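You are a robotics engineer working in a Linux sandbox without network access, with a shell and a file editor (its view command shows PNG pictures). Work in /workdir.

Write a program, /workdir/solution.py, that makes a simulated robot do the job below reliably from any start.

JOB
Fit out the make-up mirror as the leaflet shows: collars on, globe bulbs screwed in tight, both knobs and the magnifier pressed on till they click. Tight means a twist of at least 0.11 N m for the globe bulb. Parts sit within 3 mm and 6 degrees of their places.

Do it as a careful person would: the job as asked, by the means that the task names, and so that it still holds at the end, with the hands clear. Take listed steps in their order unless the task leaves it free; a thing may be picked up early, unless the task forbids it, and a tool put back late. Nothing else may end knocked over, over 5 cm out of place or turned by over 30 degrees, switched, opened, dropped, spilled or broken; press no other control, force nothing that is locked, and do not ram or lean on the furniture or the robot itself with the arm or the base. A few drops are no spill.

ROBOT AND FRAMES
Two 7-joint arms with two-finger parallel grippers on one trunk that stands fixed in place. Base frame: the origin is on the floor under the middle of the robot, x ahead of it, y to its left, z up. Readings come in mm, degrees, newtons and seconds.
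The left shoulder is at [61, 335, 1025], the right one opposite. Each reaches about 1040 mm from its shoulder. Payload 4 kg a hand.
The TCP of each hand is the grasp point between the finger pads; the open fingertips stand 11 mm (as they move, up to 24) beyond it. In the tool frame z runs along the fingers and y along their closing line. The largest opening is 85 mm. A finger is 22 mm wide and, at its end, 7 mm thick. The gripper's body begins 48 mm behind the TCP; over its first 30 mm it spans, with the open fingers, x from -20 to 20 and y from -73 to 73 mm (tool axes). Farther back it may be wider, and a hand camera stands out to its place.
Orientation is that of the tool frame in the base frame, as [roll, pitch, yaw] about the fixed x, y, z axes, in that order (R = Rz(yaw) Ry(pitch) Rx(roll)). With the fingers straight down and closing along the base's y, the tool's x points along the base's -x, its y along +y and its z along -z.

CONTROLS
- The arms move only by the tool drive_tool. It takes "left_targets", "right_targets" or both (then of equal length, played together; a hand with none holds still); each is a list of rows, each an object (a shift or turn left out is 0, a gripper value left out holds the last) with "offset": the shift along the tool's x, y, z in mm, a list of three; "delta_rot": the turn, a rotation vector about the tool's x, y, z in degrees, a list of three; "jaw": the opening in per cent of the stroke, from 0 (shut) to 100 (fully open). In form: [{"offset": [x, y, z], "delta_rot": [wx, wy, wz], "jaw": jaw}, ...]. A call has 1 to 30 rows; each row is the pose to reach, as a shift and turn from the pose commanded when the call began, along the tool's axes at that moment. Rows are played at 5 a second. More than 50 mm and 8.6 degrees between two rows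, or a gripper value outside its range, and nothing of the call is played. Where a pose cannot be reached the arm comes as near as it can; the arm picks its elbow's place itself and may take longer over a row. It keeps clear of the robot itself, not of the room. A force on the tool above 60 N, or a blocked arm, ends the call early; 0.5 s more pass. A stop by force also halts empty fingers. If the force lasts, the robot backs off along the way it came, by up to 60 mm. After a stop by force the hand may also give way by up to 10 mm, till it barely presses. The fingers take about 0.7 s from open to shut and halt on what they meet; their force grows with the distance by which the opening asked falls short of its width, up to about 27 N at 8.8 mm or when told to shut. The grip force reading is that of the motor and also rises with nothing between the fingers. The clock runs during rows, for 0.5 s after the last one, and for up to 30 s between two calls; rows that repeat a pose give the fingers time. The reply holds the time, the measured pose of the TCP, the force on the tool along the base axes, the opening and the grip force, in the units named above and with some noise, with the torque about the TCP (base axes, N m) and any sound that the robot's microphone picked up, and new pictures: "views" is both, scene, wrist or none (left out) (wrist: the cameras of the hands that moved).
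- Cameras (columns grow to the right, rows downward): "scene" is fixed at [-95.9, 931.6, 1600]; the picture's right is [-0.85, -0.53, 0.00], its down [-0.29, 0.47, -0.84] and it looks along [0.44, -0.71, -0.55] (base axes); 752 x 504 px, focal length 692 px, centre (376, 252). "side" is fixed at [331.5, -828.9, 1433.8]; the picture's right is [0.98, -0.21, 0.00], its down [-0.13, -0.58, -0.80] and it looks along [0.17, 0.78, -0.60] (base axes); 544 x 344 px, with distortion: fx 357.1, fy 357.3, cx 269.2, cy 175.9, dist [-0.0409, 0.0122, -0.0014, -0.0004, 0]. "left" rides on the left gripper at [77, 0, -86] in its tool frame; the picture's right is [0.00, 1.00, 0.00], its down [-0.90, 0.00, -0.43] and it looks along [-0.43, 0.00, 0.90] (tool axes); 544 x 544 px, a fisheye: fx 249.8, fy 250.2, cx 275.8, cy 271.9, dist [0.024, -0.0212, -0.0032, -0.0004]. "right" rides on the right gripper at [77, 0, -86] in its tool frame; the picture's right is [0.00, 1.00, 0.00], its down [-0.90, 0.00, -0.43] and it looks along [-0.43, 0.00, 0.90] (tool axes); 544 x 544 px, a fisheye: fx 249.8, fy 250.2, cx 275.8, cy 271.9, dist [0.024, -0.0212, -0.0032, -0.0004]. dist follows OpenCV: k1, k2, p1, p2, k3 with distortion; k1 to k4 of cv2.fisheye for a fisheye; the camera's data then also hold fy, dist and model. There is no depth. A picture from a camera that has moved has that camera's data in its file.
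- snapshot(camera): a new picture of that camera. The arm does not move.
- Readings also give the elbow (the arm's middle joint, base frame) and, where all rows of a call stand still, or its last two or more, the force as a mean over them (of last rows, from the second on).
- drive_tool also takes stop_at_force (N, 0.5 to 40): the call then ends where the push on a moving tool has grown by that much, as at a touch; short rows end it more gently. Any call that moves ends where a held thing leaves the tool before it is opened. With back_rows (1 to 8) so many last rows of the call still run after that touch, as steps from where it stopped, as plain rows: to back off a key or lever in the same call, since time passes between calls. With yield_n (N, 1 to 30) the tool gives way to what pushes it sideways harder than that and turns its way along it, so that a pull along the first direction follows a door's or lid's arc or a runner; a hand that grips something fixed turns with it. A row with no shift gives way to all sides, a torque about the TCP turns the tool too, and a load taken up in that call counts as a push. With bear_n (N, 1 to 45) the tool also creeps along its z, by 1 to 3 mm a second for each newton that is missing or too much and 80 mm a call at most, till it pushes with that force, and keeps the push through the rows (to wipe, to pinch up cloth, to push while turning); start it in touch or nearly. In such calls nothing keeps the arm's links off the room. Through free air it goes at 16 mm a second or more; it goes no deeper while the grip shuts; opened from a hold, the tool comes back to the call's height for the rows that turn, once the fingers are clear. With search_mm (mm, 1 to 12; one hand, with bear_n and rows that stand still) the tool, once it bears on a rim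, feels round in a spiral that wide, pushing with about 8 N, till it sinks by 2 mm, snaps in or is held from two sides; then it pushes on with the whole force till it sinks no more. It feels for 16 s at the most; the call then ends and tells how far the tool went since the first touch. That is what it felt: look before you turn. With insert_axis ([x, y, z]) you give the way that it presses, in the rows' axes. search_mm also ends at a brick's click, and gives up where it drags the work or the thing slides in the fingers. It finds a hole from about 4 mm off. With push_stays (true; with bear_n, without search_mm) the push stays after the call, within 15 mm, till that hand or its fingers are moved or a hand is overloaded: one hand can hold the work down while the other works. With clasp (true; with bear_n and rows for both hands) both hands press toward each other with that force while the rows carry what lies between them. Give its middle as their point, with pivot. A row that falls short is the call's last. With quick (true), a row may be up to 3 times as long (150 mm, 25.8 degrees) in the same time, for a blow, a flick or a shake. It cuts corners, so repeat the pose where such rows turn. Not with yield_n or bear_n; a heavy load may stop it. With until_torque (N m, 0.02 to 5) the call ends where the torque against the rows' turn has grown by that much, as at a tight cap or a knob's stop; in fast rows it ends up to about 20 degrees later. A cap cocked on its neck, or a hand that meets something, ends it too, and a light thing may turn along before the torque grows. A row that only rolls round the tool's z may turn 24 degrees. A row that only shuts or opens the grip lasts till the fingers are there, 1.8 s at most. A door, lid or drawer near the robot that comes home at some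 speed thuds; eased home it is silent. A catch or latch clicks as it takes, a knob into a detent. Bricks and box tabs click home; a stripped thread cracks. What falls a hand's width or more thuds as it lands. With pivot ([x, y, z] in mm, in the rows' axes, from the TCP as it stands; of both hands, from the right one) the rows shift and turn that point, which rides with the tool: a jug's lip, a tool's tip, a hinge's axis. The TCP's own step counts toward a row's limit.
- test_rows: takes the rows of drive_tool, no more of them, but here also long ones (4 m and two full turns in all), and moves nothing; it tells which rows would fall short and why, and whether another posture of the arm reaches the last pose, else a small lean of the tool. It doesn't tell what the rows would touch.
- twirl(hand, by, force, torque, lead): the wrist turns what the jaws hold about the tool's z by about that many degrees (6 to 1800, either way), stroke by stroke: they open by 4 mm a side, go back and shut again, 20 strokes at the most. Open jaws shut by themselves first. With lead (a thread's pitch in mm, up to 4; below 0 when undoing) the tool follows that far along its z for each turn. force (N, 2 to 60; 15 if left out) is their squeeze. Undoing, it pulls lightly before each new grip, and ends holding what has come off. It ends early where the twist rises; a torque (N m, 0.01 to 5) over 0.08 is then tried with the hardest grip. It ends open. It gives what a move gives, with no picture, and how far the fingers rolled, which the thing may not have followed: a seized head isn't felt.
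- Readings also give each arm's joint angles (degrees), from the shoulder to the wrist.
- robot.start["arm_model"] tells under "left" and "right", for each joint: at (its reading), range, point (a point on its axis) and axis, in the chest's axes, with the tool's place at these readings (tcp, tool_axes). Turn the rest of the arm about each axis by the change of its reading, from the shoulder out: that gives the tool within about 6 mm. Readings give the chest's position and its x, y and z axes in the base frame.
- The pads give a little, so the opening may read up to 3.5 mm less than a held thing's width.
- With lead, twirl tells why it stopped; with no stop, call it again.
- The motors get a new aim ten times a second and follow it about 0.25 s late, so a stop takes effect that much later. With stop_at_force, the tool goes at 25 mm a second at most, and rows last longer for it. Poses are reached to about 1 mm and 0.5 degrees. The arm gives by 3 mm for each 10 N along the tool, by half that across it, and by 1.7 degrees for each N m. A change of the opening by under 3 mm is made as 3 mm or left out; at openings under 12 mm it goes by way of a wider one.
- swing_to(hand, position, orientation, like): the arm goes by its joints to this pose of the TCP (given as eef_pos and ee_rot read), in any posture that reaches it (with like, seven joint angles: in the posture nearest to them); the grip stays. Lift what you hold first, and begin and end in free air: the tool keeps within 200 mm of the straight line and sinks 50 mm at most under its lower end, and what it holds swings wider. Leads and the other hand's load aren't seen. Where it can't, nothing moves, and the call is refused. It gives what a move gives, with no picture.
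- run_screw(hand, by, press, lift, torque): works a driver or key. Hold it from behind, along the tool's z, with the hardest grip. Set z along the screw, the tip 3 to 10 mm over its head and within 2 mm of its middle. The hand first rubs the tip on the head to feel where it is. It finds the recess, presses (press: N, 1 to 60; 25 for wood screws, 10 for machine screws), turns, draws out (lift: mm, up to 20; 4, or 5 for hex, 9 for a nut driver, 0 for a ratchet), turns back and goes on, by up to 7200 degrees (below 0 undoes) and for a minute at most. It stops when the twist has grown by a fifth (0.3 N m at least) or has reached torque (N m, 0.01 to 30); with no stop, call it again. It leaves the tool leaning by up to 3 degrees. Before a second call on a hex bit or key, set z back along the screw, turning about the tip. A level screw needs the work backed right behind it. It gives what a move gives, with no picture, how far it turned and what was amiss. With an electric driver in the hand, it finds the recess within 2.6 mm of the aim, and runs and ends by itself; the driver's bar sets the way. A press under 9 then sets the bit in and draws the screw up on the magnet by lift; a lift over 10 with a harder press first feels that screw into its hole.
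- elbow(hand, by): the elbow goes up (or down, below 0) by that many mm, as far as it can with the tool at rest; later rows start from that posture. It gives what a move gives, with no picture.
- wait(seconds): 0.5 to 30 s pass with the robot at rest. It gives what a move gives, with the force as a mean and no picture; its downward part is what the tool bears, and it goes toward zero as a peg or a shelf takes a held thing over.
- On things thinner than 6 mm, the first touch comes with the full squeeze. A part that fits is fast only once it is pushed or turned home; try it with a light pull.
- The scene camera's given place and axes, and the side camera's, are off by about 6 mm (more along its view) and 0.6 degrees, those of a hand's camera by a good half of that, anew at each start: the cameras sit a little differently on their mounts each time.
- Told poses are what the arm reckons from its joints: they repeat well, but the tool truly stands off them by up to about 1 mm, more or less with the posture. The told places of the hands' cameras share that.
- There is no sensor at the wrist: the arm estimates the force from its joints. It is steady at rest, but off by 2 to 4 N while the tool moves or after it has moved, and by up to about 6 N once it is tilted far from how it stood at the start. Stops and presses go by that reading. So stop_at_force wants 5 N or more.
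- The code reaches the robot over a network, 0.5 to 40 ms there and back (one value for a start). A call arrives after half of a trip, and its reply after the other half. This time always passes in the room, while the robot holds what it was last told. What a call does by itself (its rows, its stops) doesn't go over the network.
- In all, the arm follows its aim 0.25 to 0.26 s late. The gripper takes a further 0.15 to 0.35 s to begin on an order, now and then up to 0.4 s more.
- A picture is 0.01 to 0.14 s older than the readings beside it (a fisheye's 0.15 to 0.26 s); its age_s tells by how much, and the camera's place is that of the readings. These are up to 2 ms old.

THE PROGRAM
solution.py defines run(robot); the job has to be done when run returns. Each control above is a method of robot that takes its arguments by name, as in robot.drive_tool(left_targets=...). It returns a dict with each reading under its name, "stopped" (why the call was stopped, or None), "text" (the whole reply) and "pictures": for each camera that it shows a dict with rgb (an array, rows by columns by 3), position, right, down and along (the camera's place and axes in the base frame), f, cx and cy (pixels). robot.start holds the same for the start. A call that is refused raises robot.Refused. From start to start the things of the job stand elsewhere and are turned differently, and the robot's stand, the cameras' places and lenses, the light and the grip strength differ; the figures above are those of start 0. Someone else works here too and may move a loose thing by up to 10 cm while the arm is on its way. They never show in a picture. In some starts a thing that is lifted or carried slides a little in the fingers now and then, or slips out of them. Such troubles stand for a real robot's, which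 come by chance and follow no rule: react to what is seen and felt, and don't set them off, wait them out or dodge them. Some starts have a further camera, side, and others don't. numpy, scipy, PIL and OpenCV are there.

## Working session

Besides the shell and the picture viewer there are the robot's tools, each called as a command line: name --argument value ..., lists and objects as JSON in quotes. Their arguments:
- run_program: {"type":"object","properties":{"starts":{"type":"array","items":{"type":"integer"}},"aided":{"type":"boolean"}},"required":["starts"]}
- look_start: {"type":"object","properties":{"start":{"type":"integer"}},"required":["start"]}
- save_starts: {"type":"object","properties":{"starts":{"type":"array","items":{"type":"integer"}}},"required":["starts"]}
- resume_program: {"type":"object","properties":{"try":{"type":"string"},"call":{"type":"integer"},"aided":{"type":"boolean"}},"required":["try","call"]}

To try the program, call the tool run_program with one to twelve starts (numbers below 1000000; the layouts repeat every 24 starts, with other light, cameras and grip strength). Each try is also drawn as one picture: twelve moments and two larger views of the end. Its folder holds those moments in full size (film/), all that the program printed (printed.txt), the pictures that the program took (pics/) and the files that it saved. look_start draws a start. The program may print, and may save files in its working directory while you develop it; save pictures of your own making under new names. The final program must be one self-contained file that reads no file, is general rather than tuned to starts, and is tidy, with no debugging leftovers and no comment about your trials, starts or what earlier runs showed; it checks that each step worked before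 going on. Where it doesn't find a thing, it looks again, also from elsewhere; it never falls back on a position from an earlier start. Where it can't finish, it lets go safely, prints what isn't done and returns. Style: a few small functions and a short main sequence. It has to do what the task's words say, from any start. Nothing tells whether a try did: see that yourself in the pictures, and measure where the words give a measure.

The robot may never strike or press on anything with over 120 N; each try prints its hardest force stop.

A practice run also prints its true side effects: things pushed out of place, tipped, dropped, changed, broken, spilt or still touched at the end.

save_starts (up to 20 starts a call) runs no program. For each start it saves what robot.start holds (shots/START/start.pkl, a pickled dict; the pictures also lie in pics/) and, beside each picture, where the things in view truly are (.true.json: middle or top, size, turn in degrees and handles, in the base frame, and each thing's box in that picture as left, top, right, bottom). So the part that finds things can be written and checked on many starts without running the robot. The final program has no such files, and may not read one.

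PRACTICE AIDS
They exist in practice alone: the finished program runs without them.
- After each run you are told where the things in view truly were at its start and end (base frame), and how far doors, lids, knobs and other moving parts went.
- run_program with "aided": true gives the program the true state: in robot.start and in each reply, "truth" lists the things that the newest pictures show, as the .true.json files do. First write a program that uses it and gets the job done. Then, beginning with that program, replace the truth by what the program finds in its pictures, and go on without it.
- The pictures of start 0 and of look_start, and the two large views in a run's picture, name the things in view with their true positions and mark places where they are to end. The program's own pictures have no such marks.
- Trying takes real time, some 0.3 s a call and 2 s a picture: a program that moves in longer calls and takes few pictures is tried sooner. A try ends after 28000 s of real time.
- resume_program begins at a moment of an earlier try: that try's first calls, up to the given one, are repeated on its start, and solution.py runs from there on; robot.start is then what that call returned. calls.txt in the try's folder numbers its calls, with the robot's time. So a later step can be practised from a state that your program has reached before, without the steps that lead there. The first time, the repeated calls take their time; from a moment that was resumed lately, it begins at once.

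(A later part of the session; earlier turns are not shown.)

```bash
cd /workdir; ls; wc -l src/*.py; cat src/p1_see.py
```

```text
b1.py
b2.py
b3.py
b4.py
base.py
bench.pkl
cal.pkl
cal0.npy
clean.py
ex1.py
ex2.py
ex3.py
ex4.py
ex5.py
ex6.py
ex7.py
ex8.py
g1.py
g2.py
g3.py
geo.py
lay.py
lg.sh
lm.py
mk.sh
mkbench.py
mont.py
pics
rp.py
runs
sh1.py
shots
solution.py
src
src_v1
start0
t1.py
t2.pkl
t2.py
t3.py
t4.py
t5.py
t6.py
t7.py
t8.py
t9.pkl
t9.py
tab.py
v
vt.py
z1.py
   82 src/dbg.py
  270 src/p1_see.py
   45 src/p2_find.py
  124 src/p3_plan.py
  110 src/p4_arm.py
  347 src/p5_job.py
   10 src/x1.py
  988 total
"""Fits out the make-up mirror: magnifier, knobs, collars, then bulbs. Lengths are in mm, angles in degrees."""
import re
from dataclasses import dataclass, replace
from itertools import product

import cv2
import numpy as np
from scipy.ndimage import maximum_filter1d
from scipy.optimize import least_squares
from scipy.spatial.transform import Rotation

UP = np.array([0.0, 0.0, 1.0])
RANDOM = np.random.default_rng(0)

# Heights above the floor.
TABLE, MAT, TRAY, FRAME = 800, 805, 825, 833
# Where the parts' centres belong, from the mirror's middle: x to its top, y to its left, z above the floor.
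SOCKETS = [(x, y) for y in (118, -118) for x in (95, 20, -55)]
PLACES = {
    'magnifier': [(-98, 0, 843)],
    'knob': [(-100, -62, 842), (-100, 62, 842)],
    'collar': [(x, y, 839.5) for x, y in SOCKETS],
    'bulb': [(x, y, 879) for x, y in SOCKETS],
}
# The sockets, the spindles and the magnifier's ring, by their tops and radii.
FIXTURES = [((x, y, 849), 11) for x, y in SOCKETS] + [((-100, -62, 846), 4), ((-100, 62, 846), 4), ((-98, 0, 840), 31)]
# Radius and half height of the parts. A bulb's centre is that of its globe; its axis points away from its base.
SIZES = {'magnifier': (26, 10), 'knob': (11.5, 8.5), 'collar': (18, 6.5), 'bulb': (20, 20)}
# A bulb as a chain of balls (place on the axis, radius): globe, neck and base.
BALLS = np.array([(0, 20.2), (-21, 10.4), (-31, 6.5), (-34, 6.5), (-37, 6.5)])
# The visible edges of the other things, as cylinders (radius, from, to) along the axis.
EDGES = {
    'socket': [(10.8, -8, 7)],
    'magnifier': [(22.8, 10, 10), (26.2, -8, 9.5)],
    'knob': [(8.25, 8.7, 8.7), (11.5, -8.5, 7)],
    'collar': [(11, 6.5, 6.5), (17.2, 3.8, 6.2), (17.9, -6.5, 5)],
}
# The least evidence on which a thing is believed to be there.
SURE = {'socket': 0.4, 'magnifier': 0.3, 'knob': 0.38, 'collar': 0.3, 'bulb': 0.3}
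# How far above its place a part rests when it misses its way in, and the force that takes it home.
FITS = {'magnifier': (7, 24), 'knob': (11, 22), 'collar': (16, 7), 'bulb': (7, 6)}
# A bulb that is just set in its socket stands this much higher than a tight one; it sinks by the pitch each turn.
THREAD, PITCH = 7, 2.8


class Trouble(Exception):
    """A step did not work as it should."""


@dataclass(eq=False)
class Thing:
    kind: str
    centre: np.ndarray
    axis: np.ndarray
    score: float = 0.0


@dataclass(eq=False)
class Place:
    """A spot on the mirror, whether its part is on it, and whether that part is home: clicked, seated or tight."""
    kind: str
    spot: tuple
    filled: bool = False
    home: bool = False

    def part(self, mirror):
        rise = THREAD if self.kind == 'bulb' and not self.home else 0
        return Thing(self.kind, on_mirror(mirror, self.spot) + rise * UP, UP)


# ---------------------------------------------------------------- geometry

def dot(a, b):
    return np.einsum('...i,...i', a, b)


def length(v):
    return np.sqrt(dot(v, v))


def unit(v):
    return v / (length(v)[..., None] + 1e-9)


def angle(a, b):
    return np.degrees(np.arccos(np.clip(dot(unit(a), unit(b)), -1, 1)))


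def bearing(v):
    return np.degrees(np.arctan2(v[..., 1], v[..., 0]))


def turn(vector):
    return Rotation.from_rotvec(vector, degrees=True).as_matrix()


def turn_vector(rotation):
    return Rotation.from_matrix(rotation).as_rotvec(degrees=True)


def swing(start, end):
    """The rotation vector of the shortest turn from one direction to another."""
    return unit(np.cross(start, end)) * angle(start, end)


def posture(heading, tilt):
    """Tool axes for fingers that point down and, by tilt, toward a heading, with the camera in front."""
    return turn(np.multiply.outer(heading, UP)) @ turn(np.multiply.outer(tilt, (0, -1, 0))) @ np.diag([1, -1, -1])


def on_mirror(pose, points):
    """Takes points from the mirror's frame to the base frame; its pose is x, y and its turn."""
    return np.asarray(points, float) @ turn(pose[2] * UP).T + (pose[0], pose[1], 0)


def from_mirror(pose, points):
    return (points - (pose[0], pose[1], 0)) @ turn(pose[2] * UP)


def grid_around(spot, reach, step):
    steps = np.arange(-reach, reach + 1, step)
    return np.stack(np.meshgrid(spot[0] + steps, spot[1] + steps, 0.0, indexing='ij'), -1)[:, :, 0]


def fingertip(opening):
    """How far the fingertips stand beyond the TCP."""
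    return 11 + 0.94 * (np.sqrt(57.15 ** 2 - (opening / 2 - 4.8) ** 2) - 43)


def hand_boxes(opening):
    """The hand as the surface points of boxes in the tool frame: fingers and palm, then camera and wrist."""
    y, z = opening / 2, fingertip(opening)
    finger = [(11, y, y + 7.5, z - 38, z), (14, y, y + 14, z - 42, z - 28), (14, y, y + 22, z - 48, z - 35),
              (20, y - 8, y + 32, z - 65, z - 43), (20, 15, 72, -100, -60)]
    boxes = [((-x, x), (side * a, side * b), (c, d)) for x, a, b, c, d in finger for side in (1, -1)]
    boxes += [((-30, 30), (-38, 38), (-105, -62)), ((-54, -32), (-17, 17), (-121, -85)),
              ((40, 98), (-13, 13), (-116, -85)), ((0, 81), (-45, 45), (-171, -138)),
              ((-38, 38), (-30, 30), (-200, -104)), ((-44, 44), (-36, 36), (-350, -200))]
    grids = [np.stack(np.meshgrid(*[np.linspace(a, b, int(abs(b - a) / (5 - box[2][1] / 12)) + 2) for a, b in box]), -1)
             for box in boxes]
    return [grid[np.isclose(grid[..., None], box).any((-1, -2))] for grid, box in zip(grids, boxes)]


# ---------------------------------------------------------------- seeing

class View:
    """A picture of a hand's fisheye camera, with the directions of its edges where the hand is not in the way."""

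    def __init__(self, picture, mount, position, rotation, opening):
        self.picture, self.rgb = picture, picture['rgb'].astype(np.float32)
        self.correct(mount)
        middle = round(picture['cx']), round(picture['cy'])
        self.free = cv2.circle(np.zeros(self.rgb.shape[:2], np.float32), middle, 255, 1, -1)
        for box in hand_boxes(opening)[:11]:
            pixels = self.pixel(position + box @ rotation.T).round().astype(np.int32)
            cv2.fillConvexPoly(self.free, cv2.convexHull(pixels), 0)
        self.free = cv2.erode(self.free, None)
        smooth = cv2.GaussianBlur(np.sqrt(self.rgb + 10), None, 0.7)
        gx, gy = (cv2.Scharr(smooth, -1, *order) / 32 for order in ((1, 0), (0, 1)))
        a, b = dot(gx, gx) - dot(gy, gy), 2 * dot(gx, gy)
        strongest = cv2.dilate(np.hypot(a, b), None) + 0.03
        self.sharp = np.dstack([a / strongest, b / strongest, np.ones_like(a)]) * self.free[..., None]
        self.blurred = cv2.GaussianBlur(self.sharp, None, 1.5)

    def correct(self, mount):
        """Moves the told camera by a shift and a turn in its own axes."""
        u, _, v = np.linalg.svd(np.stack([self.picture[name] for name in ('right', 'down', 'along')], 1))
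        self.eye = self.picture['position'] + u @ v @ mount[:3]
        self.axes = u @ v @ turn(mount[3:])

    def pixel(self, points):
        lens, local = self.picture, (points - self.eye) @ self.axes
        radius = length(local[..., :2]) + 1e-9
        theta = np.minimum(np.arctan2(radius, local[..., 2]), 1.4)
        scale = theta * np.polyval([*lens['dist'][::-1], 1], theta ** 2) / radius
        return local[..., :2] * scale[..., None] * (lens['f'], lens['fy']) + (lens['cx'], lens['cy'])


def sample(image, pixels):
    return cv2.remap(image, pixels.astype(np.float32), None, cv2.INTER_LINEAR)


def circle(normal, toward):
    """The radial and tangent directions of points on circles round these normals."""
    side = unit(np.cross(normal, toward + (0.01, 0.02, 0)))
    front, phi = np.cross(side, normal), np.linspace(0, 2 * np.pi, 24, endpoint=False)[:, None] + 0.13
    return np.cos(phi) * front + np.sin(phi) * side, np.cos(phi) * side - np.sin(phi) * front


def outline(shape, centres, axes, eye):
    """Points on the edges that an eye sees of a shape at many poses, with their tangents and weights."""
    centres, axes = centres[:, None], axes[:, None]
    sight = eye - centres
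    if shape in EDGES:
        radial, tangents = circle(axes, sight)
        rims = [centres + radius * radial + axes * np.where(
                    (dot(radial, sight) > radius) == (dot(axes, sight) > high), low, high)[..., None]
                for radius, low, high in EDGES[shape]]
        return np.hstack(rims), np.hstack([tangents] * len(rims)), 1
    radial, tangents = circle(unit(sight), axes)
    if shape == 'bulb':
        return centres + BALLS[0, 1] * unit(radial + 20 * sight / dot(sight, sight)[..., None]), tangents, 1
    points = np.hstack([centres + along * axes + radius * radial for along, radius in BALLS[1:]])
    rays = unit(points - eye)
    covered = [length(np.cross(rays, sight - along * axes)) < radius - 0.15 for along, radius in BALLS[1:]]
    behind = (length(np.cross(rays, sight)) < 21) & ((dot(points - centres, rays) > 0) | (length(points - centres) < 21))
    return points, np.hstack([tangents] * len(covered)), 4 * ~(np.any(covered, 0) | behind)


def evidence(views, shape, centres, axes, sharp=True):
    """For each pose, how well the pictures' edges follow the shape's: about 0.5 if well, below 0 if not at all."""
    scores = []
    for view in views:
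        points, tangents, weights = outline(shape, centres, axes, view.eye)
        pixels = view.pixel(points)
        tx, ty = np.moveaxis(unit(view.pixel(points + tangents) - pixels), -1, 0)
        a, b, free = np.moveaxis(sample(view.sharp if sharp else view.blurred, pixels), -1, 0)
        scores.append((weights * (a * (ty * ty - tx * tx) - 2 * b * tx * ty - 0.15 * free)).mean(1))
    return np.mean(scores, 0)


def refine(views, thing, shift, lean, shape=None):
    """The best fitting pose near that of the thing; shift and lean tell how far off that may be."""
    shape = shape or thing.kind
    scale = np.r_[np.broadcast_to(shift, 3), np.full(3, np.radians(lean))]
    mean, spread = np.zeros(6), np.eye(6)
    for step in range(12):
        tries = mean + RANDOM.standard_normal((240, 6)) @ spread
        centres, axes = thing.centre + (tries * scale)[:, :3], unit(thing.axis + (tries * scale)[:, 3:])
        scores = evidence(views, shape, centres, axes, sharp=step > 2) - 0.002 * dot(tries, tries)
        best = tries[np.argsort(-scores)[:24]]
        spread = np.linalg.cholesky((best - mean).T @ (best - mean) / len(best) + 1e-6 * np.eye(6)).T
        mean = best.mean(0)
    centre, axis = thing.centre + (mean * scale)[:3], unit(thing.axis + (mean * scale)[3:])
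    return Thing(thing.kind, centre, axis, evidence(views, shape, centre[None], axis[None])[0])


def locate_mirror(view, marks):
    """The mirror's rough pose, at which the picture shows the most of its marks (kind and spot on the mirror)."""
    grid = grid_around((680, 0), 330, 3)
    maps = {(kind, z): np.array([evidence([view], kind, row + z * UP, UP + 0 * row, sharp=False) for row in grid])
            for kind, z in {(kind, spot[2]) for kind, spot in marks}}
    maps = {key: cv2.dilate(scores, None) for key, scores in maps.items()}
    best, pose = -np.inf, None
    for yaw in range(-40, 41):
        shifts = [(on_mirror((0, 0, yaw), spot)[:2] / 3).round().astype(int) for _, spot in marks]
        fit = np.mean([np.roll(maps[kind, spot[2]], -shift, (0, 1)) for (kind, spot), shift in zip(marks, shifts)], 0)
        if fit.max() > best:
            best, pose = fit.max(), np.r_[grid.reshape(-1, 3)[fit.argmax(), :2], yaw]
    return pose


def register(views, marks, pose, mount, leeway):
    """The mirror's pose and the error of the camera's mount as the marks show them, and how many marks agree.

    The leeway tells how far the shift and turn of the mirror, and those of the mount, may be off.
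    """
    def errors(x):
        for view in views:
            view.correct(x[3:])
        misses = [view.pixel(on_mirror(x, spot)) - pixel for view, spot, pixel in seen]
        return np.r_[np.ravel(misses), (x - start) / np.repeat(leeway, (2, 1, 3, 3))]

    best = start = np.r_[pose, mount]
    for shift in np.arange(leeway[0], 1, -3):
        fits = [(view, spot, refine([view], Thing(kind, on_mirror(best, spot), UP), (shift, shift, 0), 0))
                for view in views for kind, spot in marks]
        seen = [(view, spot, view.pixel(fit.centre)) for view, spot, fit in fits if fit.score > 0.7 * SURE[fit.kind]]
        best = least_squares(errors, best, loss='cauchy', f_scale=shift / 2).x
    return best[:3], best[3:], sum(length(errors(best)[:-9].reshape(-1, 2)) < 1.5)
```

```bash
cd /workdir; cat src/p2_find.py src/p3_plan.py
```

```text
def ground(pose, points):
    """The height of the mirror, tray, mat or table at these points."""
    x, y, _ = np.moveaxis(from_mirror(pose, points), -1, 0)
    tops = {FRAME: (abs(x) < 135) & (abs(y) < 150), TRAY: (abs(x + 40) < 93) & (abs(y + 270) < 62),
            MAT: (abs(x + 2) < 156) & (abs(y) < 400)}
    return np.select(list(tops.values()), list(tops), TABLE)


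def find(views, kind, pose, spot, reach):
    """All things of a kind within reach of a spot."""
    grid = grid_around(spot, reach, 2.5)
    inside = length((grid - spot)[..., :2]) <= reach
    points = grid[inside] + (np.maximum(ground(pose, grid[inside]), MAT - 2) + SIZES[kind][1])[:, None] * UP
    guesses = []
    for rise in (0, 12, 28) if kind == 'bulb' else (0, 12):
        scores = np.zeros(inside.shape, np.float32)
        scores[inside] = evidence(views, kind, points + rise * UP, UP + 0 * points, sharp=False)
        peaks = ((scores == cv2.dilate(scores, np.ones((7, 7)))) & (scores > 0.03))[inside]
        guesses += [Thing(kind, p + rise * UP, UP, s) for p, s in zip(points[peaks], scores[inside][peaks])]
    fits = [refine(views, guess, (2, 2, 4), 12) for guess in sorted(guesses, key=lambda g: -g.score)[:18]]
    return [fit for fit in fits if fit.score > SURE[kind] and fit.centre[2] > TABLE + SIZES[kind][1] - 3]


def with_axis(views, thing, pose):
    """The thing with its axis settled: upright if it nearly is, and for a bulb as the outline of its stem shows."""
    if thing.kind != 'bulb':
        return replace(thing, axis=UP) if angle(thing.axis, UP) < 5 else thing
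    if thing.centre[2] - ground(pose, thing.centre) > 25 and thing.centre[2] > TRAY + 20:
        return replace(thing, axis=UP)
    axes = unit(RANDOM.standard_normal((3000, 3)))
    tips = thing.centre - 42 * axes
    axes = axes[tips[:, 2] > ground(pose, tips) - 2]
    guess = axes[evidence(views, 'stem', thing.centre + 0 * axes, axes, sharp=False).argmax()]
    return replace(thing, axis=refine(views, replace(thing, axis=guess), 0, 4, 'stem').axis)


def distinct(things):
    """The best of the things that overlap each other."""
    kept = []
    for thing in sorted(things, key=lambda t: -t.score):
        if all(length((thing.centre - other.centre)[:2]) > 20 for other in kept):
            kept.append(thing)
    return kept


# ---------------------------------------------------------------- planning

@dataclass
class Grip:
    """A way to hold a part: the hand's tilt against its axis, its width there and its centre in the tool frame."""
    tilt: float
    width: float
    centre: np.ndarray
    cost: float

    @property
    def axis(self):
        return posture(0, self.tilt).T @ UP

    @property
    def opening(self):
        return self.width + 12


def rim_grips(kind):
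    """Grips on a flat part's rim, with the fingertips' lowest corners at some depth under its top."""
    radius, half = SIZES[kind]
    for tilt, depth in product(range(10, 60, 5), (11, 9, 7)):
        corner = 11 * min(1, tilt / 45)
        sunk = depth - half - (11 - corner) * np.sin(np.radians(tilt))
        centre = (-corner, 0, fingertip(2 * radius)) + sunk * (posture(0, tilt).T @ UP)
        yield Grip(tilt, 2 * radius, centre, (11 - depth) / 3 + (tilt / 40) ** 2)


def presses(kind):
    """Ways to set the shut fingers on the middle of a flat part's top."""
    return [Grip(tilt, 0, (-11, 0, fingertip(0)) - SIZES[kind][1] * (posture(0, tilt).T @ UP), (tilt / 20) ** 2)
            for tilt in range(10, 60, 5)]


def globe_grips(steepest):
    return [Grip(tilt, 40, (fingertip(40) - depth) * UP, (tilt / 45) ** 2 + (9 - depth) / 2)
            for tilt in range(-steepest, steepest + 1, 5) for depth in (9, 5)]


def neck_grips():
    return [Grip(tilt, 21, (fingertip(21) - 8) * UP + 29.5 * (posture(0, tilt).T @ UP), 8) for tilt in (-90, 90)]


def body_points(kind, centre, axis):
    """Points on a part's surface."""
    if kind == 'bulb':
        rays = unit(np.array([ray for ray in product((-1, 0, 1), repeat=3) if any(ray)]))
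        return np.vstack([centre + along * axis + radius * rays for along, radius in BALLS])
    radius, half = SIZES[kind]
    return np.vstack([centre - half * axis + share * radius * circle(axis, axis)[0] for share in (0.5, 1)])


class Relief:
    """A height map of all that the hand has to keep off, once with a narrow and once with a wide margin."""

    def __init__(self, pose, things):
        grid = grid_around(pose, 700, 2)
        self.corner = grid[0, 0, :2]
        x, y, _ = np.moveaxis(from_mirror(pose, grid), -1, 0)
        leaflet = np.where(abs(y) < 215, np.minimum(MAT + 1.8 * (x - 145), 1080), 0)
        top = np.max([ground(pose, grid), leaflet, np.where(abs(y) > 620, 920, 0)], 0)
        knolls = [(on_mirror(pose, spot), radius, 0) for spot, radius in FIXTURES]
        for thing in things:
            if thing.kind == 'bulb':
                knolls += [(thing.centre + along * thing.axis, radius, 1) for along, radius in BALLS]
            else:
                radius, half = SIZES[thing.kind]
                knolls.append((thing.centre + (half + radius * length(thing.axis[:2])) * UP, radius, 0))
        for centre, radius, dome in knolls:
            window = tuple(slice(max(k - 17, 0), max(k + 17, 0)) for k in self.cell(centre))
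            inside = radius ** 2 - length((grid[window] - centre)[..., :2]) ** 2
            top[window] = np.maximum(top[window], (inside > 0) * (centre[2] + dome * np.sqrt(abs(inside))))
        self.maps = [cv2.dilate(top, cv2.getStructuringElement(cv2.MORPH_ELLIPSE, (n, n))) for n in (3, 9)]

    def cell(self, points):
        return np.clip(((points[..., :2] - self.corner) / 2).round().astype(int), 0, 700)

    def gaps(self, positions, rotations, points):
        """The least height of tool points over the narrow and the wide map, for each of many hand poses."""
        placed = positions[:, None] + points @ np.swapaxes(rotations, 1, 2)
        i, j = np.moveaxis(self.cell(placed), -1, 0)
        lowered = placed[..., 2] - 0.03 * np.maximum(-points[:, 2], 0)
        return [(lowered - top[i, j]).min(1) for top in self.maps]


def strain(shoulder, positions, rotations):
    """How awkward hand poses are for an arm with its elbow up; infinite where they are out of its reach."""
    wrist = positions - 309.5 * rotations[..., 2] - shoulder
    span, lifted = length(wrist), length(wrist + 60 * UP)
    crook = np.degrees(np.arccos(np.clip((314 ** 2 + span ** 2 - 421 ** 2) / (628 * span), -1, 1)))
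    m = np.swapaxes(posture(bearing(wrist), 180 - angle(wrist, UP) - crook), 1, 2) @ rotations
    bend = angle(m[..., 2], UP)
    twist = np.degrees(np.arctan2(m[:, 1, 0] - m[:, 0, 1], m[:, 0, 0] + m[:, 1, 1]))
    cost = (twist / 70) ** 2 + (bend / 100) ** 4 + np.maximum(lifted - 670, 0) / 25
    return np.where((lifted < 722) & (span > 300) & (bend < 100) & (abs(twist) < 125), cost, np.inf)


def best_pose(shoulder, relief, thing, grip, sweep=0):
    """The cost and hand pose of the best heading for a grip on a thing, with room to turn by sweep to each side."""
    rotations = turn(swing(UP, thing.axis)) @ posture(np.arange(0, 360, 10), grip.tilt)
    positions = thing.centre - rotations @ grip.centre
    cost = strain(shoulder, positions, rotations)
    near = np.isfinite(cost)
    points = np.vstack(hand_boxes(grip.opening) + hand_boxes(grip.width)[:2])
    narrow, wide = relief.gaps(positions[near], rotations[near], points)
    cost[near] += np.where(narrow > 0.8, np.clip(-wide / 3, 0, 2), np.inf)
    cost = maximum_filter1d(cost, 1 + 2 * (sweep // 10), mode='wrap')
    k = cost.argmin()
    return cost[k], (positions[k], rotations[k])


def plan_move(shoulder, relief, thing, goal, grips):
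    """The best grip for taking a thing to a goal, with the hand's poses at both ends, or None."""
    best, plan = np.inf, None
    for grip in sorted(grips, key=lambda g: g.cost):
        if grip.cost < best:
            pick_cost, pick = best_pose(shoulder, relief, thing, grip)
            put_cost, put = best_pose(shoulder, relief, goal, grip) if pick_cost < best else (np.inf, None)
            if grip.cost + pick_cost + put_cost < best:
                best, plan = grip.cost + pick_cost + put_cost, (grip, pick, put)
    return plan
```

```bash
cd /workdir; cat src/p4_arm.py src/dbg.py mk.sh lg.sh
```

```text
# ---------------------------------------------------------------- moving

class Arm:
    def __init__(self, robot, side):
        self.robot, self.side = robot, side
        self.sign = 1 if side == 'left' else -1
        self.shoulder = np.array([61, 335 * self.sign, 1025])
        self.mount = np.zeros(6)
        self.parked, self.clicks = False, 0
        self.read(robot.start)

    def read(self, reply):
        self.position = np.array(reply[f'{self.side}_eef_pos'], float)
        self.rotation = Rotation.from_euler('xyz', reply[f'{self.side}_ee_rot'], degrees=True).as_matrix()
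        self.width, self.joints = reply[f'{self.side}_width'], reply[f'{self.side}_joint angles']
        self.clicks += bool(re.search('heard.*(snap|click)', reply['text']))
        return reply['stopped']

    def call(self, control, **arguments):
        """Runs one of the robot's controls. Returns why it stopped early, if it did."""
        self.parked = False
        try:
            return self.read(control(**arguments))
        except self.robot.Refused as refusal:
            raise Trouble(refusal) from None

    def drive(self, rows, **options):
        return self.call(self.robot.drive_tool, **{f'{self.side}_targets': rows}, **options)

    def jaw(self, opening):
        self.drive([{'jaw': min(opening / 0.85, 100)}])

    def line(self, start, end, step=45):
        """Poses along a straight line. The hand leans over directly and rolls the way round that the wrist allows."""
        ends = []
        for position, rotation in (start, end):
            lean, ahead = swing(-UP, rotation[:, 2]), bearing(position - self.shoulder)
            yaw = bearing(turn(-lean) @ rotation[:, 0])
            ends.append(np.r_[position, lean, ahead + (yaw - ahead + 180) % 360 - 180])
        change = ends[1] - ends[0]
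        count = int(max(length(change[:3]) / step, length(change[3:]) / 7)) + 1
        return [(x[:3], turn(x[3:6]) @ posture(x[6], 0)) for x in np.linspace(*ends, count + 1)[1:]]

    def follow(self, poses, **options):
        for k in range(0, len(poses), 22):
            rows = [{'offset': ((position - self.position) @ self.rotation).tolist(),
                     'delta_rot': turn_vector(self.rotation.T @ rotation).tolist()}
                    for position, rotation in poses[k:k + 22]]
            stopped = self.drive(rows, **options)
            if stopped:
                return stopped

    def miss(self, position, rotation):
        """How far the hand is from a pose, in mm or degrees."""
        return max(length(position - self.position), length(turn_vector(self.rotation.T @ rotation)))

    def go(self, position, rotation=None, within=5):
        """A straight move through free air, which has to arrive."""
        goal = position, self.rotation if rotation is None else rotation
        for near in (0.4, within, within):
            if self.miss(*goal) > near and self.follow(self.line((self.position, self.rotation), goal) + [goal]):
                raise Trouble(f'the {self.side} hand met something')
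        if self.miss(*goal) > max(within, 3):
            raise Trouble(f'the {self.side} hand did not reach its pose')

    def lower(self, depth, force):
        """Goes gently down, until the hand meets the force. Tells whether it did."""
        poses = [(self.position - share * depth * UP, self.rotation) for share in np.linspace(0.05, 1, 20)]
        return bool(self.follow(poses, stop_at_force=force))

    def cross(self, relief, position, rotation, load=None):
        """Goes up and across to above a pose, as low as the hand and its load clear everything."""
        points = np.vstack(hand_boxes(self.width) + ([] if load is None else [load]))
        for height in max(self.position[2], position[2]) + np.arange(0, 200, 4):
            start, end = np.r_[self.position[:2], height], np.r_[position[:2], height]
            poses = self.line((start, self.rotation), (end, rotation), step=8)
            if relief.gaps(*map(np.array, zip(*poses)), points)[1].min() > (15 if load is None else 4):
                break
        self.go(start)
        self.go(end, rotation)

    def travel(self, relief, position, rotation, load=None, within=5):
        self.cross(relief, position, rotation, load)
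        self.go(position, rotation, within)

    def park(self):
        """Swings the empty hand to its own side, with the arm in its easiest posture."""
        if not self.parked:
            if self.position[2] < 990:
                self.go(np.r_[self.position[:2] - 50 * unit(self.position - self.shoulder)[:2], 1000], within=30)
            self.call(self.robot.swing_to, hand=self.side, position=[450, 430 * self.sign, 1030],
                      orientation=[180, -15, 0], like=[-17, 10, 0, 105, 0, 50, 17 * self.sign])
            self.parked = True

    def look(self):
        self.drive([{}])
        picture = self.robot.snapshot(camera=self.side)['pictures'][self.side]
        return View(picture, self.mount, self.position, self.rotation, self.width)

    def viewpoint(self, spot, aside=0, roll=0, dip=0):
        """A hand pose from which the camera sees a spot, dip degrees from the fingers' direction."""
        for tilt in range(15, 65, 5):
            rotation = posture(bearing(spot - self.shoulder), tilt) @ turn(roll * UP)
            position = spot - rotation @ (230 * turn((0, -dip, 0)) @ UP + (77, aside, -86))
            position[2] = max(position[2], 935)
            if strain(self.shoulder, position[None], rotation[None])[0] < np.inf:
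                break
        return position, rotation


# ======================= development wrapper
import builtins, pickle, time, traceback, functools
_f = open('out.txt', 'w'); _LOG = []; _N = [0]; _T = [None]
np.set_printoptions(precision=1, suppress=True, linewidth=200)
def log(*a): builtins.print(f'[{_N[0]}]', *a, file=_f, flush=True)
def print(*a): log('PRINT', *a); builtins.print(*a)
def _s(x):
    if isinstance(x, Thing): return f'<{x.kind} {x.centre} tilt {angle(x.axis, UP):.0f} az {bearing(x.axis):.0f} s {x.score:.2f}>'
    if isinstance(x, Grip): return f'<grip tilt {x.tilt} w {x.width} c {x.cost:.1f}>'
    if isinstance(x, Arm): return x.side
    if isinstance(x, Move): return _s((x.thing, x.arm, x.grip, x.pick[1], x.put[1]))
    if isinstance(x, Place): return f'{x.kind}{x.spot[:2]}'
    if isinstance(x, (list, tuple)): return '(' + ', '.join(_s(y) for y in x) + ')'
    if isinstance(x, np.ndarray) and x.shape == (3, 3): return f'R(lean {angle(x[:,2], -UP):.0f} to {bearing(x[:,2]):.0f} yaw {bearing(turn(-swing(-UP, x[:,2])) @ x[:,0]):.0f})'
    if isinstance(x, (View, Job, Relief)): return ''
    if isinstance(x, (float, np.floating)): return f'{x:.2f}'
    return str(x)
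class _Robot:
    def __init__(s, r): s.r = r; s.start = r.start; s.Refused = r.Refused
    def __getattr__(s, name):
        def call(**k):
            _N[0] += 1
            try: r = getattr(s.r, name)(**k)
            except s.r.Refused as e: log('REFUSED', name, e); raise
            if 'truth' in r and r['truth']: _T[0] = r['truth']
            opts = {a: b for a, b in k.items() if not a.endswith('_targets') and a not in ('insert_axis', 'like', 'camera')}
            side = k.get('hand') or ('left' if 'left_targets' in k else 'right')
            extra = [l for l in r['text'].split('\n') if l and not l.startswith(('clock', 'left_', 'right_', 'chest', 'left joints', 'right joints', 'truth'))] if name not in ('snapshot',) else []
            if name not in ('snapshot', 'test_rows'):
                log('   .', name[:5], side[0], len(k.get(side + '_targets', [])), opts or '', 't', r['clock'], r[side + '_eef_pos'], 'w', r[side + '_width'], 'F', np.array(r[side + '_force']), 'Mz', r[side + '_moment'][2], 'q', np.array(r[side + '_joint angles']).round().astype(int), *(['!!'] + extra if extra else []))
            elif name == 'test_rows': log('   . test', r['text'])
            return r
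        return call
def _trace(owner, name):
    f = getattr(owner, name) if owner else globals()[name]
    @functools.wraps(f)
    def g(*a, **k):
        log('>', name, *[_s(x) for x in a if not isinstance(x, (View, Job, Relief))])
        r = f(*a, **k)
        if name == 'scan': log('<', name, *['\n      ' + _s(t) for t in a[0].loose if length((t.centre - a[1])[:2]) < 135])
        elif r is not None: log('<', name, _s(r))
        return r
    setattr(owner, name, g) if owner else globals().__setitem__(name, g)
for _o in (Bench, Job):
    for _n in list(vars(_o)):
        if callable(getattr(_o, _n)) and not _n.startswith('_') and _n not in ('relief', 'use', 'plan', 'search', 'let_go', 'fitted', 'marks', 'parts', 'is_loose', 'note', 'take', 'look_at_mirror', 'choose', 'calibrate', 'line_up', 'insert'): _trace(_o, _n)
_register = register
def register(views, marks, pose, mount, leeway):
    r = _register(views, marks, pose, mount, leeway)
    log('  register', [v.idx for v in views], r[0], 'moved', r[0] - pose, 'n', r[2], r[1] if len(views) > 1 else '')
    return r
_tinit = Trouble.__init__
def _tinit2(s, *a): _tinit(s, *a); log('TROUBLE', *a)
Trouble.__init__ = _tinit2
_look = Arm.look
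def _look2(s):
    v = _look(s)
    _LOG.append(dict(n=_N[0], side=s.side, pic={k: x for k, x in v.picture.items() if k != 'rgb'}, png=cv2.imencode('.png', v.picture['rgb'])[1], mount=s.mount.copy(), p=s.position.copy(), R=s.rotation.copy(), width=s.width, truth=_T[0], fits=[]))
    v.idx = len(_LOG) - 1
    return v
Arm.look = _look2
_refine = refine
def refine(views, thing, shift, lean, shape=None):
    r = _refine(views, thing, shift, lean, shape)
    import sys
    who = sys._getframe(1).f_code.co_name
    if who not in ('find', 'register', '<listcomp>'):
        for v in views: _LOG[v.idx]['fits'].append((shape or thing.kind, r.centre, r.axis))
        tr = ''
        if _T[0]:
            c = r.centre - (12 * r.axis if thing.kind == 'bulb' else 0)
            t = min([t for t in _T[0] if thing.kind in t['name']] or _T[0], key=lambda t: length(np.array(t['centre']) - c)); tr = f"truth-seen {np.array(t['centre']) - c} tilt {t['tilt']}"
        log('  refine', who, shape or '', 'pic', [v.idx for v in views], _s(r), 'moved', r.centre - thing.centre, f'{angle(r.axis, thing.axis):.1f}', tr)
    return r
_run = run
def run(robot):
    t0 = time.time()
    try: _run(_Robot(robot))
    except Exception: log(traceback.format_exc()); builtins.print(traceback.format_exc()[-400:])
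    finally: pickle.dump(_LOG, open('log.pkl', 'wb')); log('real', round(time.time() - t0), 'cpu', round(time.process_time()))
#!/bin/bash
cd /workdir; cat src/p[1-9]_*.py > clean.py
if [ "$1" = final ]; then cp clean.py solution.py; else cat clean.py src/dbg.py $@ > solution.py; fi
python -m pyflakes clean.py 2>/dev/null; python -c "import clean"; wc -l clean.py
#!/bin/bash
# lg.sh RUN [from to] [all]
f=$(ls -d runs/${1/:/_start} runs/$1_* 2>/dev/null | head -1)/out.txt
awk -F'[][]' -v a=${2:-0} -v b=${3:-99999} '/^\[/{n=$2} n>=a && n<=b' $f | if [ -n "$4" ]; then cat; else grep -v '    \. '; fi | sed 's/  */ /g; s/; the commanded pose is now the measured one//; s/ tilt 0 az 0//g' | cut -c1-${W:-230}
```

```bash
cd /workdir; cat src/p5_job.py
```

```text
# ---------------------------------------------------------------- keeping track

class Bench:
    """What is known of the mirror and the parts, and the looking that keeps it up to date."""

    def __init__(self, robot):
        self.arms = self.left, self.right = Arm(robot, 'left'), Arm(robot, 'right')
        self.places = [Place(kind, spot) for kind, spots in PLACES.items() for spot in spots]
        self.mirror, self.loose, self.unseen = None, [], {}

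    def fitted(self):
        return [place.part(self.mirror) for place in self.places if place.filled]

    def relief(self, without=None):
        return Relief(self.mirror, [thing for thing in self.loose + self.fitted()
                                    if not without or length(thing.centre - without.centre) > 10])

    def marks(self):
        """The topmost thing at each spot of the mirror, to see its pose by."""
        tops = {spot: ('socket', (*spot, FRAME + 8)) for spot in SOCKETS}
        tops.update({place.spot[:2]: (place.kind, place.spot) for place in self.places if place.home})
        return list(tops.values())

    def use(self, arm):
        """Gets the other arm out of the way, and this one out of a twisted posture."""
        self.arms[arm is self.left].park()
        if abs(arm.joints[2]) > 70 or abs(arm.joints[4]) > 110:
            arm.park()

    def find_mirror(self):
        """Finds the mirror and, on its marks, the true mounts of both hand cameras."""
        for x, y in ((500, 0), (500, 200), (500, -150), (380, 0), (620, 0)):
            self.use(self.left)
            self.left.park()
            self.left.go(np.array([x, y, 1050]), posture(-15, 30), within=30)
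            self.mirror = locate_mirror(self.left.look(), self.marks())
            if self.calibrate(self.right) and self.calibrate(self.left):
                return
        raise Trouble('the mirror was not found')

    def overview(self, arm, roll):
        return arm.viewpoint(on_mirror(self.mirror, (20, 0, 845)), 0, roll, 13)

    def calibrate(self, arm):
        self.use(arm)
        views = []
        for roll in (70, 0, -70):
            arm.travel(self.relief(), *self.overview(arm, roll * arm.sign), within=30)
            views.append(arm.look())
        mirror, mount, count = register(views, self.marks(), self.mirror, arm.mount, (8, 8, 12, 1))
        if count >= 10:
            self.mirror, arm.mount = mirror, mount
        return count >= 10

    def look_at_mirror(self, arm):
        """A picture near the mirror, by which any small shift of it is followed."""
        view = arm.look()
        self.mirror, _, count = register([view], self.marks(), self.mirror, arm.mount, (2, 0.5, 0.01, 0.001))
        return view, count

    def inspect(self, arm, place):
        """Looks at the whole mirror. Returns how far above its final height a part sits at the place."""
        arm.jaw(85)
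        arm.travel(self.relief(), *self.overview(arm, 0), within=30)
        view, count = self.look_at_mirror(arm)
        if count < 3:
            raise Trouble('the mirror is not where it was')
        seen = refine([view], place.part(self.mirror), (0.4, 0.4, 3), 0)
        if seen.score < 0.7 * SURE[place.kind] or length((seen.centre - place.part(self.mirror).centre)[:2]) > 2:
            raise Trouble(f'the {place.kind} is not at its place')
        return seen.centre[2] - place.spot[2]

    def note(self, thing):
        """Takes note of a part that is seen at one of the places."""
        for place in self.places:
            off = thing.centre - place.part(self.mirror).centre
            if place.kind == thing.kind and length(off[:2]) < 4 and off[2] < 3.5 and angle(thing.axis, UP) < 10:
                place.filled = True

    def scan(self, spot, reach=125):
        """Looks at a spot from two sides and renews what is known of the parts round it."""
        arm = self.left if spot[1] > 0 else self.right
        self.use(arm)
        arm.jaw(85)
        views = []
        for pose in sorted((arm.viewpoint(spot, aside) for aside in (-60, 60)), key=lambda p: arm.miss(*p)):
            arm.travel(self.relief(), *pose, within=30)
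            views.append(arm.look())
        found = [thing for kind in SIZES for thing in find(views, kind, self.mirror, spot, reach)]
        found = [with_axis(views, thing, self.mirror) for thing in distinct(found)]
        for thing in found:
            self.note(thing)
        found = [thing for thing in found if self.is_loose(thing)]
        self.loose = found + [old for old in self.loose if length((old.centre - spot)[:2]) > reach - 15
                              and all(length(old.centre - new.centre) > 20 for new in found)]

    def is_loose(self, thing):
        """False for what is only a fitted part, or a bare socket that looks like a knob."""
        near = [place for place in self.places if length((place.part(self.mirror).centre - thing.centre)[:2]) < 20]
        return not near or any(place.kind == thing.kind and not place.filled for place in near)

    def parts(self, kind):
        return [thing for thing in self.loose if thing.kind == kind]

    def search(self, kind):
        """Looks over the table, the likeliest spots first, until all parts of a kind that are still needed are known."""
        side = -1 if kind == 'bulb' else 1
        if not self.parts(kind) and not self.unseen.get(side):
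            self.unseen[side] = [(x, side * y, 820) for y in (270, 410, 130, -10, 540, -150, -290) for x in (-85, 45)]
        needed = sum(place.kind == kind and not place.filled for place in self.places)
        while len(self.parts(kind)) < needed and self.unseen.get(side):
            self.scan(on_mirror(self.mirror, self.unseen[side].pop(0)))
        if not self.parts(kind):
            raise Trouble(f'no loose {kind} was found')


# ---------------------------------------------------------------- the job

@dataclass
class Move:
    """The plan for taking a thing somewhere: by which arm and grip, from which hand pose to which."""
    thing: Thing
    arm: Arm
    grip: Grip
    pick: tuple
    put: tuple

    def load(self):
        return body_points(self.thing.kind, self.grip.centre, self.grip.axis)

    def check_grip(self):
        if abs(self.arm.width - self.grip.width) > 4:
            raise Trouble(f'the {self.thing.kind} is not in the fingers')


class Job(Bench):
    carrying = None

    def plan(self, thing, goal, grips=None):
        grips = grips or (globe_grips(65) if thing.kind == 'bulb' else list(rim_grips(thing.kind)))
        for arm in sorted(self.arms, key=lambda a: length(thing.centre - a.shoulder)):
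            plan = plan_move(arm.shoulder, self.relief(thing), thing, goal, grips)
            if plan:
                return Move(thing, arm, *plan)

    def choose(self, goal):
        """The loose part to use for a goal, freshly seen. Lying bulbs go first, while there is most room."""
        for _ in range(4):
            self.search(goal.kind)
            parts = sorted(self.parts(goal.kind),
                           key=lambda t: (t.kind == 'bulb' and t.axis[2] > 0.9, length(t.centre - goal.centre)))
            part = next((thing for thing in parts if self.plan(thing, goal)), parts[0])
            self.scan(part.centre)
            for thing in self.parts(goal.kind):
                if length(thing.centre - part.centre) < 20:
                    return thing
        raise Trouble(f'no {goal.kind} is where it was seen')

    def pick(self, move):
        """Takes hold of a loose thing, after a last look to see that it is still there."""
        arm, thing, (position, rotation) = move.arm, move.thing, move.pick
        self.use(arm)
        arm.jaw(move.grip.opening)
        arm.travel(self.relief(), position + 45 * UP, rotation)
        seen = refine([arm.look()], thing, (1.5, 1.5, 0), 0)
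        if seen.score < SURE[thing.kind] * 0.6 or length(seen.centre - thing.centre) > 3:
            raise Trouble(f'the {thing.kind} is no longer where it was')
        self.take(arm, position, rotation)
        move.check_grip()
        self.loose.remove(thing)
        self.carrying = move

    @staticmethod
    def take(arm, position, rotation):
        arm.go(position + 25 * UP, rotation, within=1.2)
        if arm.lower(arm.position[2] - position[2], 10) and arm.position[2] > position[2] + 2:
            raise Trouble('the fingers met something on their way down')
        arm.jaw(0)

    def let_go(self, arm):
        self.carrying = None
        arm.jaw(arm.width + 12)
        arm.go(arm.position + 45 * UP)

    def set_down(self, move, position, rotation):
        move.arm.travel(self.relief(), position + 15 * UP, rotation, move.load())
        move.arm.lower(17, 6)
        self.let_go(move.arm)

    def lay_out(self, bulb, goal):
        """Lays a bulb down on a free spot, turned so that it can be taken to its socket from there."""
        relief = self.relief(bulb)
        for heading, y, x in product((180, -135, 135, -90, 90), (-480, -290, -530), (100, 30, -40)):
            spot = on_mirror(self.mirror, (x, y, 0))
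            around = spot + np.vstack([radius * circle(UP, UP)[0] for radius in (15, 30, 45)])
            floor = relief.maps[0][tuple(relief.cell(around).T)]
            if np.ptp(floor) > 0 or floor[0] > MAT:
                continue
            lying = Thing('bulb', spot + (floor[0] + 20.7) * UP, -posture(heading, -77)[:, 2])
            move = self.plan(bulb, lying, globe_grips(130) + neck_grips())
            if move and self.plan(lying, goal, globe_grips(55)):
                self.pick(move)
                self.set_down(move, *move.put)
                self.loose.append(lying)
                return
        raise Trouble('a bulb lies where it cannot be gripped')

    def line_up(self, move, place):
        """Sees the held part and its place in one picture, and brings the part upright over the place."""
        arm, grip, (position, rotation) = move.arm, move.grip, move.put
        rise = (FITS[place.kind][0] + 4) * UP
        arm.cross(self.relief(), position + rise - 45 * unit(rotation[:, 0] * (1, 1, 0)), rotation, move.load())
        view, _ = self.look_at_mirror(arm)
        move.check_grip()
        held = Thing(place.kind, arm.position + arm.rotation @ grip.centre, arm.rotation @ grip.axis)
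        seen = refine([view], held, 2, 0 if place.kind == 'bulb' else 6)
        if seen.score > SURE[place.kind] * 0.6:
            held = seen if angle(seen.axis, UP) > 4 else replace(seen, axis=UP)
        level = turn(swing(held.axis, UP))
        position = place.part(self.mirror).centre + rise - level @ (held.centre - arm.position)
        arm.travel(self.relief(), position, level @ arm.rotation, move.load(), within=1.2)

    def insert(self, move, place):
        """Lowers the held part into its place, feeling for the way in if need be, and pushes it home."""
        arm, (rim, force) = move.arm, FITS[place.kind]
        for _ in range(3):
            self.line_up(move, place)
            deep, clicks = arm.position[2] - 4 - rim / 2, arm.clicks
            arm.lower(rim + 4, 6)
            if arm.position[2] > deep:
                arm.drive([{}] * 10, bear_n=9, search_mm=5, insert_axis=(-UP @ arm.rotation).tolist())
            move.check_grip()
            if arm.position[2] < deep:
                self.carrying = None
                arm.lower(5 + force, force)
                self.let_go(arm)
                return arm.clicks > clicks
            arm.go(arm.position + 25 * UP)
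        raise Trouble(f'the {place.kind} did not go in')

    def put_on(self, place):
        goal = place.part(self.mirror)
        thing = self.choose(goal)
        move = self.plan(thing, goal)
        if move:
            self.pick(move)
            clicked = self.insert(move, place)
            place.filled, place.home = True, clicked and place.kind in ('magnifier', 'knob')
            self.inspect(move.arm, place)
        elif thing.kind == 'bulb':
            self.lay_out(thing, goal)
        else:
            raise Trouble(f'a {thing.kind} lies where it cannot be gripped')

    def press(self, place):
        """Presses on a part that has not clicked yet, with shut fingers."""
        part = place.part(self.mirror)
        move = self.plan(part, part, presses(place.kind))
        if not move:
            raise Trouble(f'there is no room to press the {place.kind}')
        arm, clicks = move.arm, move.arm.clicks
        self.use(arm)
        arm.jaw(0)
        arm.travel(self.relief(), move.put[0] + 10 * UP, move.put[1], within=1.2)
        arm.lower(30, 38)
        place.home = arm.clicks > clicks
        arm.go(arm.position + 45 * UP)

    def tighten(self, place):
        """Screws a bulb in by strokes round its own axis until it stops the hand twice in a row."""
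        bulb = place.part(self.mirror)
        arm, relief = min(self.arms, key=lambda a: length(bulb.centre - a.shoulder)), self.relief(bulb)
        options = [(best_pose(arm.shoulder, relief, bulb, grip, 40), grip) for grip in globe_grips(45) if grip.tilt >= 0]
        (cost, (position, middle)), grip = min(options, key=lambda option: option[0][0] + 3 * option[1].cost)
        if cost == np.inf:
            raise Trouble('there is no room to turn a bulb')
        self.use(arm)
        arm.jaw(grip.opening)
        arm.travel(self.relief(), position + 45 * UP - 45 * unit(middle[:, 0] * (1, 1, 0)), middle)
        rise = refine([self.look_at_mirror(arm)[0]], place.part(self.mirror), (0.5, 0.5, 3), 0).centre[2] - place.spot[2]

        def pose(heading, turned):
            rotation = turn((40 - heading) * UP) @ middle
            centre = on_mirror(self.mirror, place.spot) + max(min(rise, THREAD) - PITCH * turned / 360, 0) * UP
            return centre - rotation @ grip.centre, rotation

        arm.travel(self.relief(), pose(0, 0)[0] + 35 * UP, pose(0, 0)[1])
        self.take(arm, *pose(0, 0))
        turned, stalls = 0, 0
        while turned < 1400:
            Move(bulb, arm, grip, None, None).check_grip()
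            before = arm.rotation
            stopped = arm.follow([pose(h, turned + h) for h in np.linspace(0, 80, 15)[1:]], until_torque=0.45)
            stroke = length(turn_vector(before.T @ arm.rotation))
            turned, stalls = turned + stroke, stalls + 1 if stopped and stroke < 25 else 0
            if stalls == 2:
                break
            arm.jaw(grip.opening)
            arm.follow([pose(h, turned) for h in np.linspace(stroke, 0, int(stroke / 7) + 2)[1:]])
            arm.go(*pose(0, turned))
            arm.jaw(0)
        self.let_go(arm)
        place.home = stalls == 2
        self.inspect(arm, place)

    def recover(self):
        """Puts back what is still held and takes the hands away."""
        move, self.carrying = self.carrying, None
        if move and move.arm.width > 10:
            self.set_down(move, *move.pick)
            self.loose.append(move.thing)
        for arm in self.arms:
            if not arm.parked:
                self.let_go(arm)

    def complete(self, place):
        """Works on a place until its part is home. After a mishap it looks at everything afresh."""
        for _ in range(8):
            try:
                if not place.filled:
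                    self.put_on(place)
                place.home = place.filled and (place.home or place.kind == 'collar')
                if place.filled and not place.home:
                    (self.tighten if place.kind == 'bulb' else self.press)(place)
                if place.home:
                    return
            except Trouble:
                place.filled = False
                self.recover()
                if not self.calibrate(self.right if place.kind == 'bulb' else self.left):
                    self.find_mirror()
                self.scan(place.part(self.mirror).centre)
        raise Trouble(f'a {place.kind} could not be fitted')


def run(robot):
    job = Job(robot)
    try:
        job.find_mirror()
        for place in job.places:
            job.complete(place)
    except Trouble as trouble:
        print(f'Stopped: {trouble}. Not done:', ', '.join(place.kind for place in job.places if not place.home))
    for arm in job.arms:
        arm.park()
```

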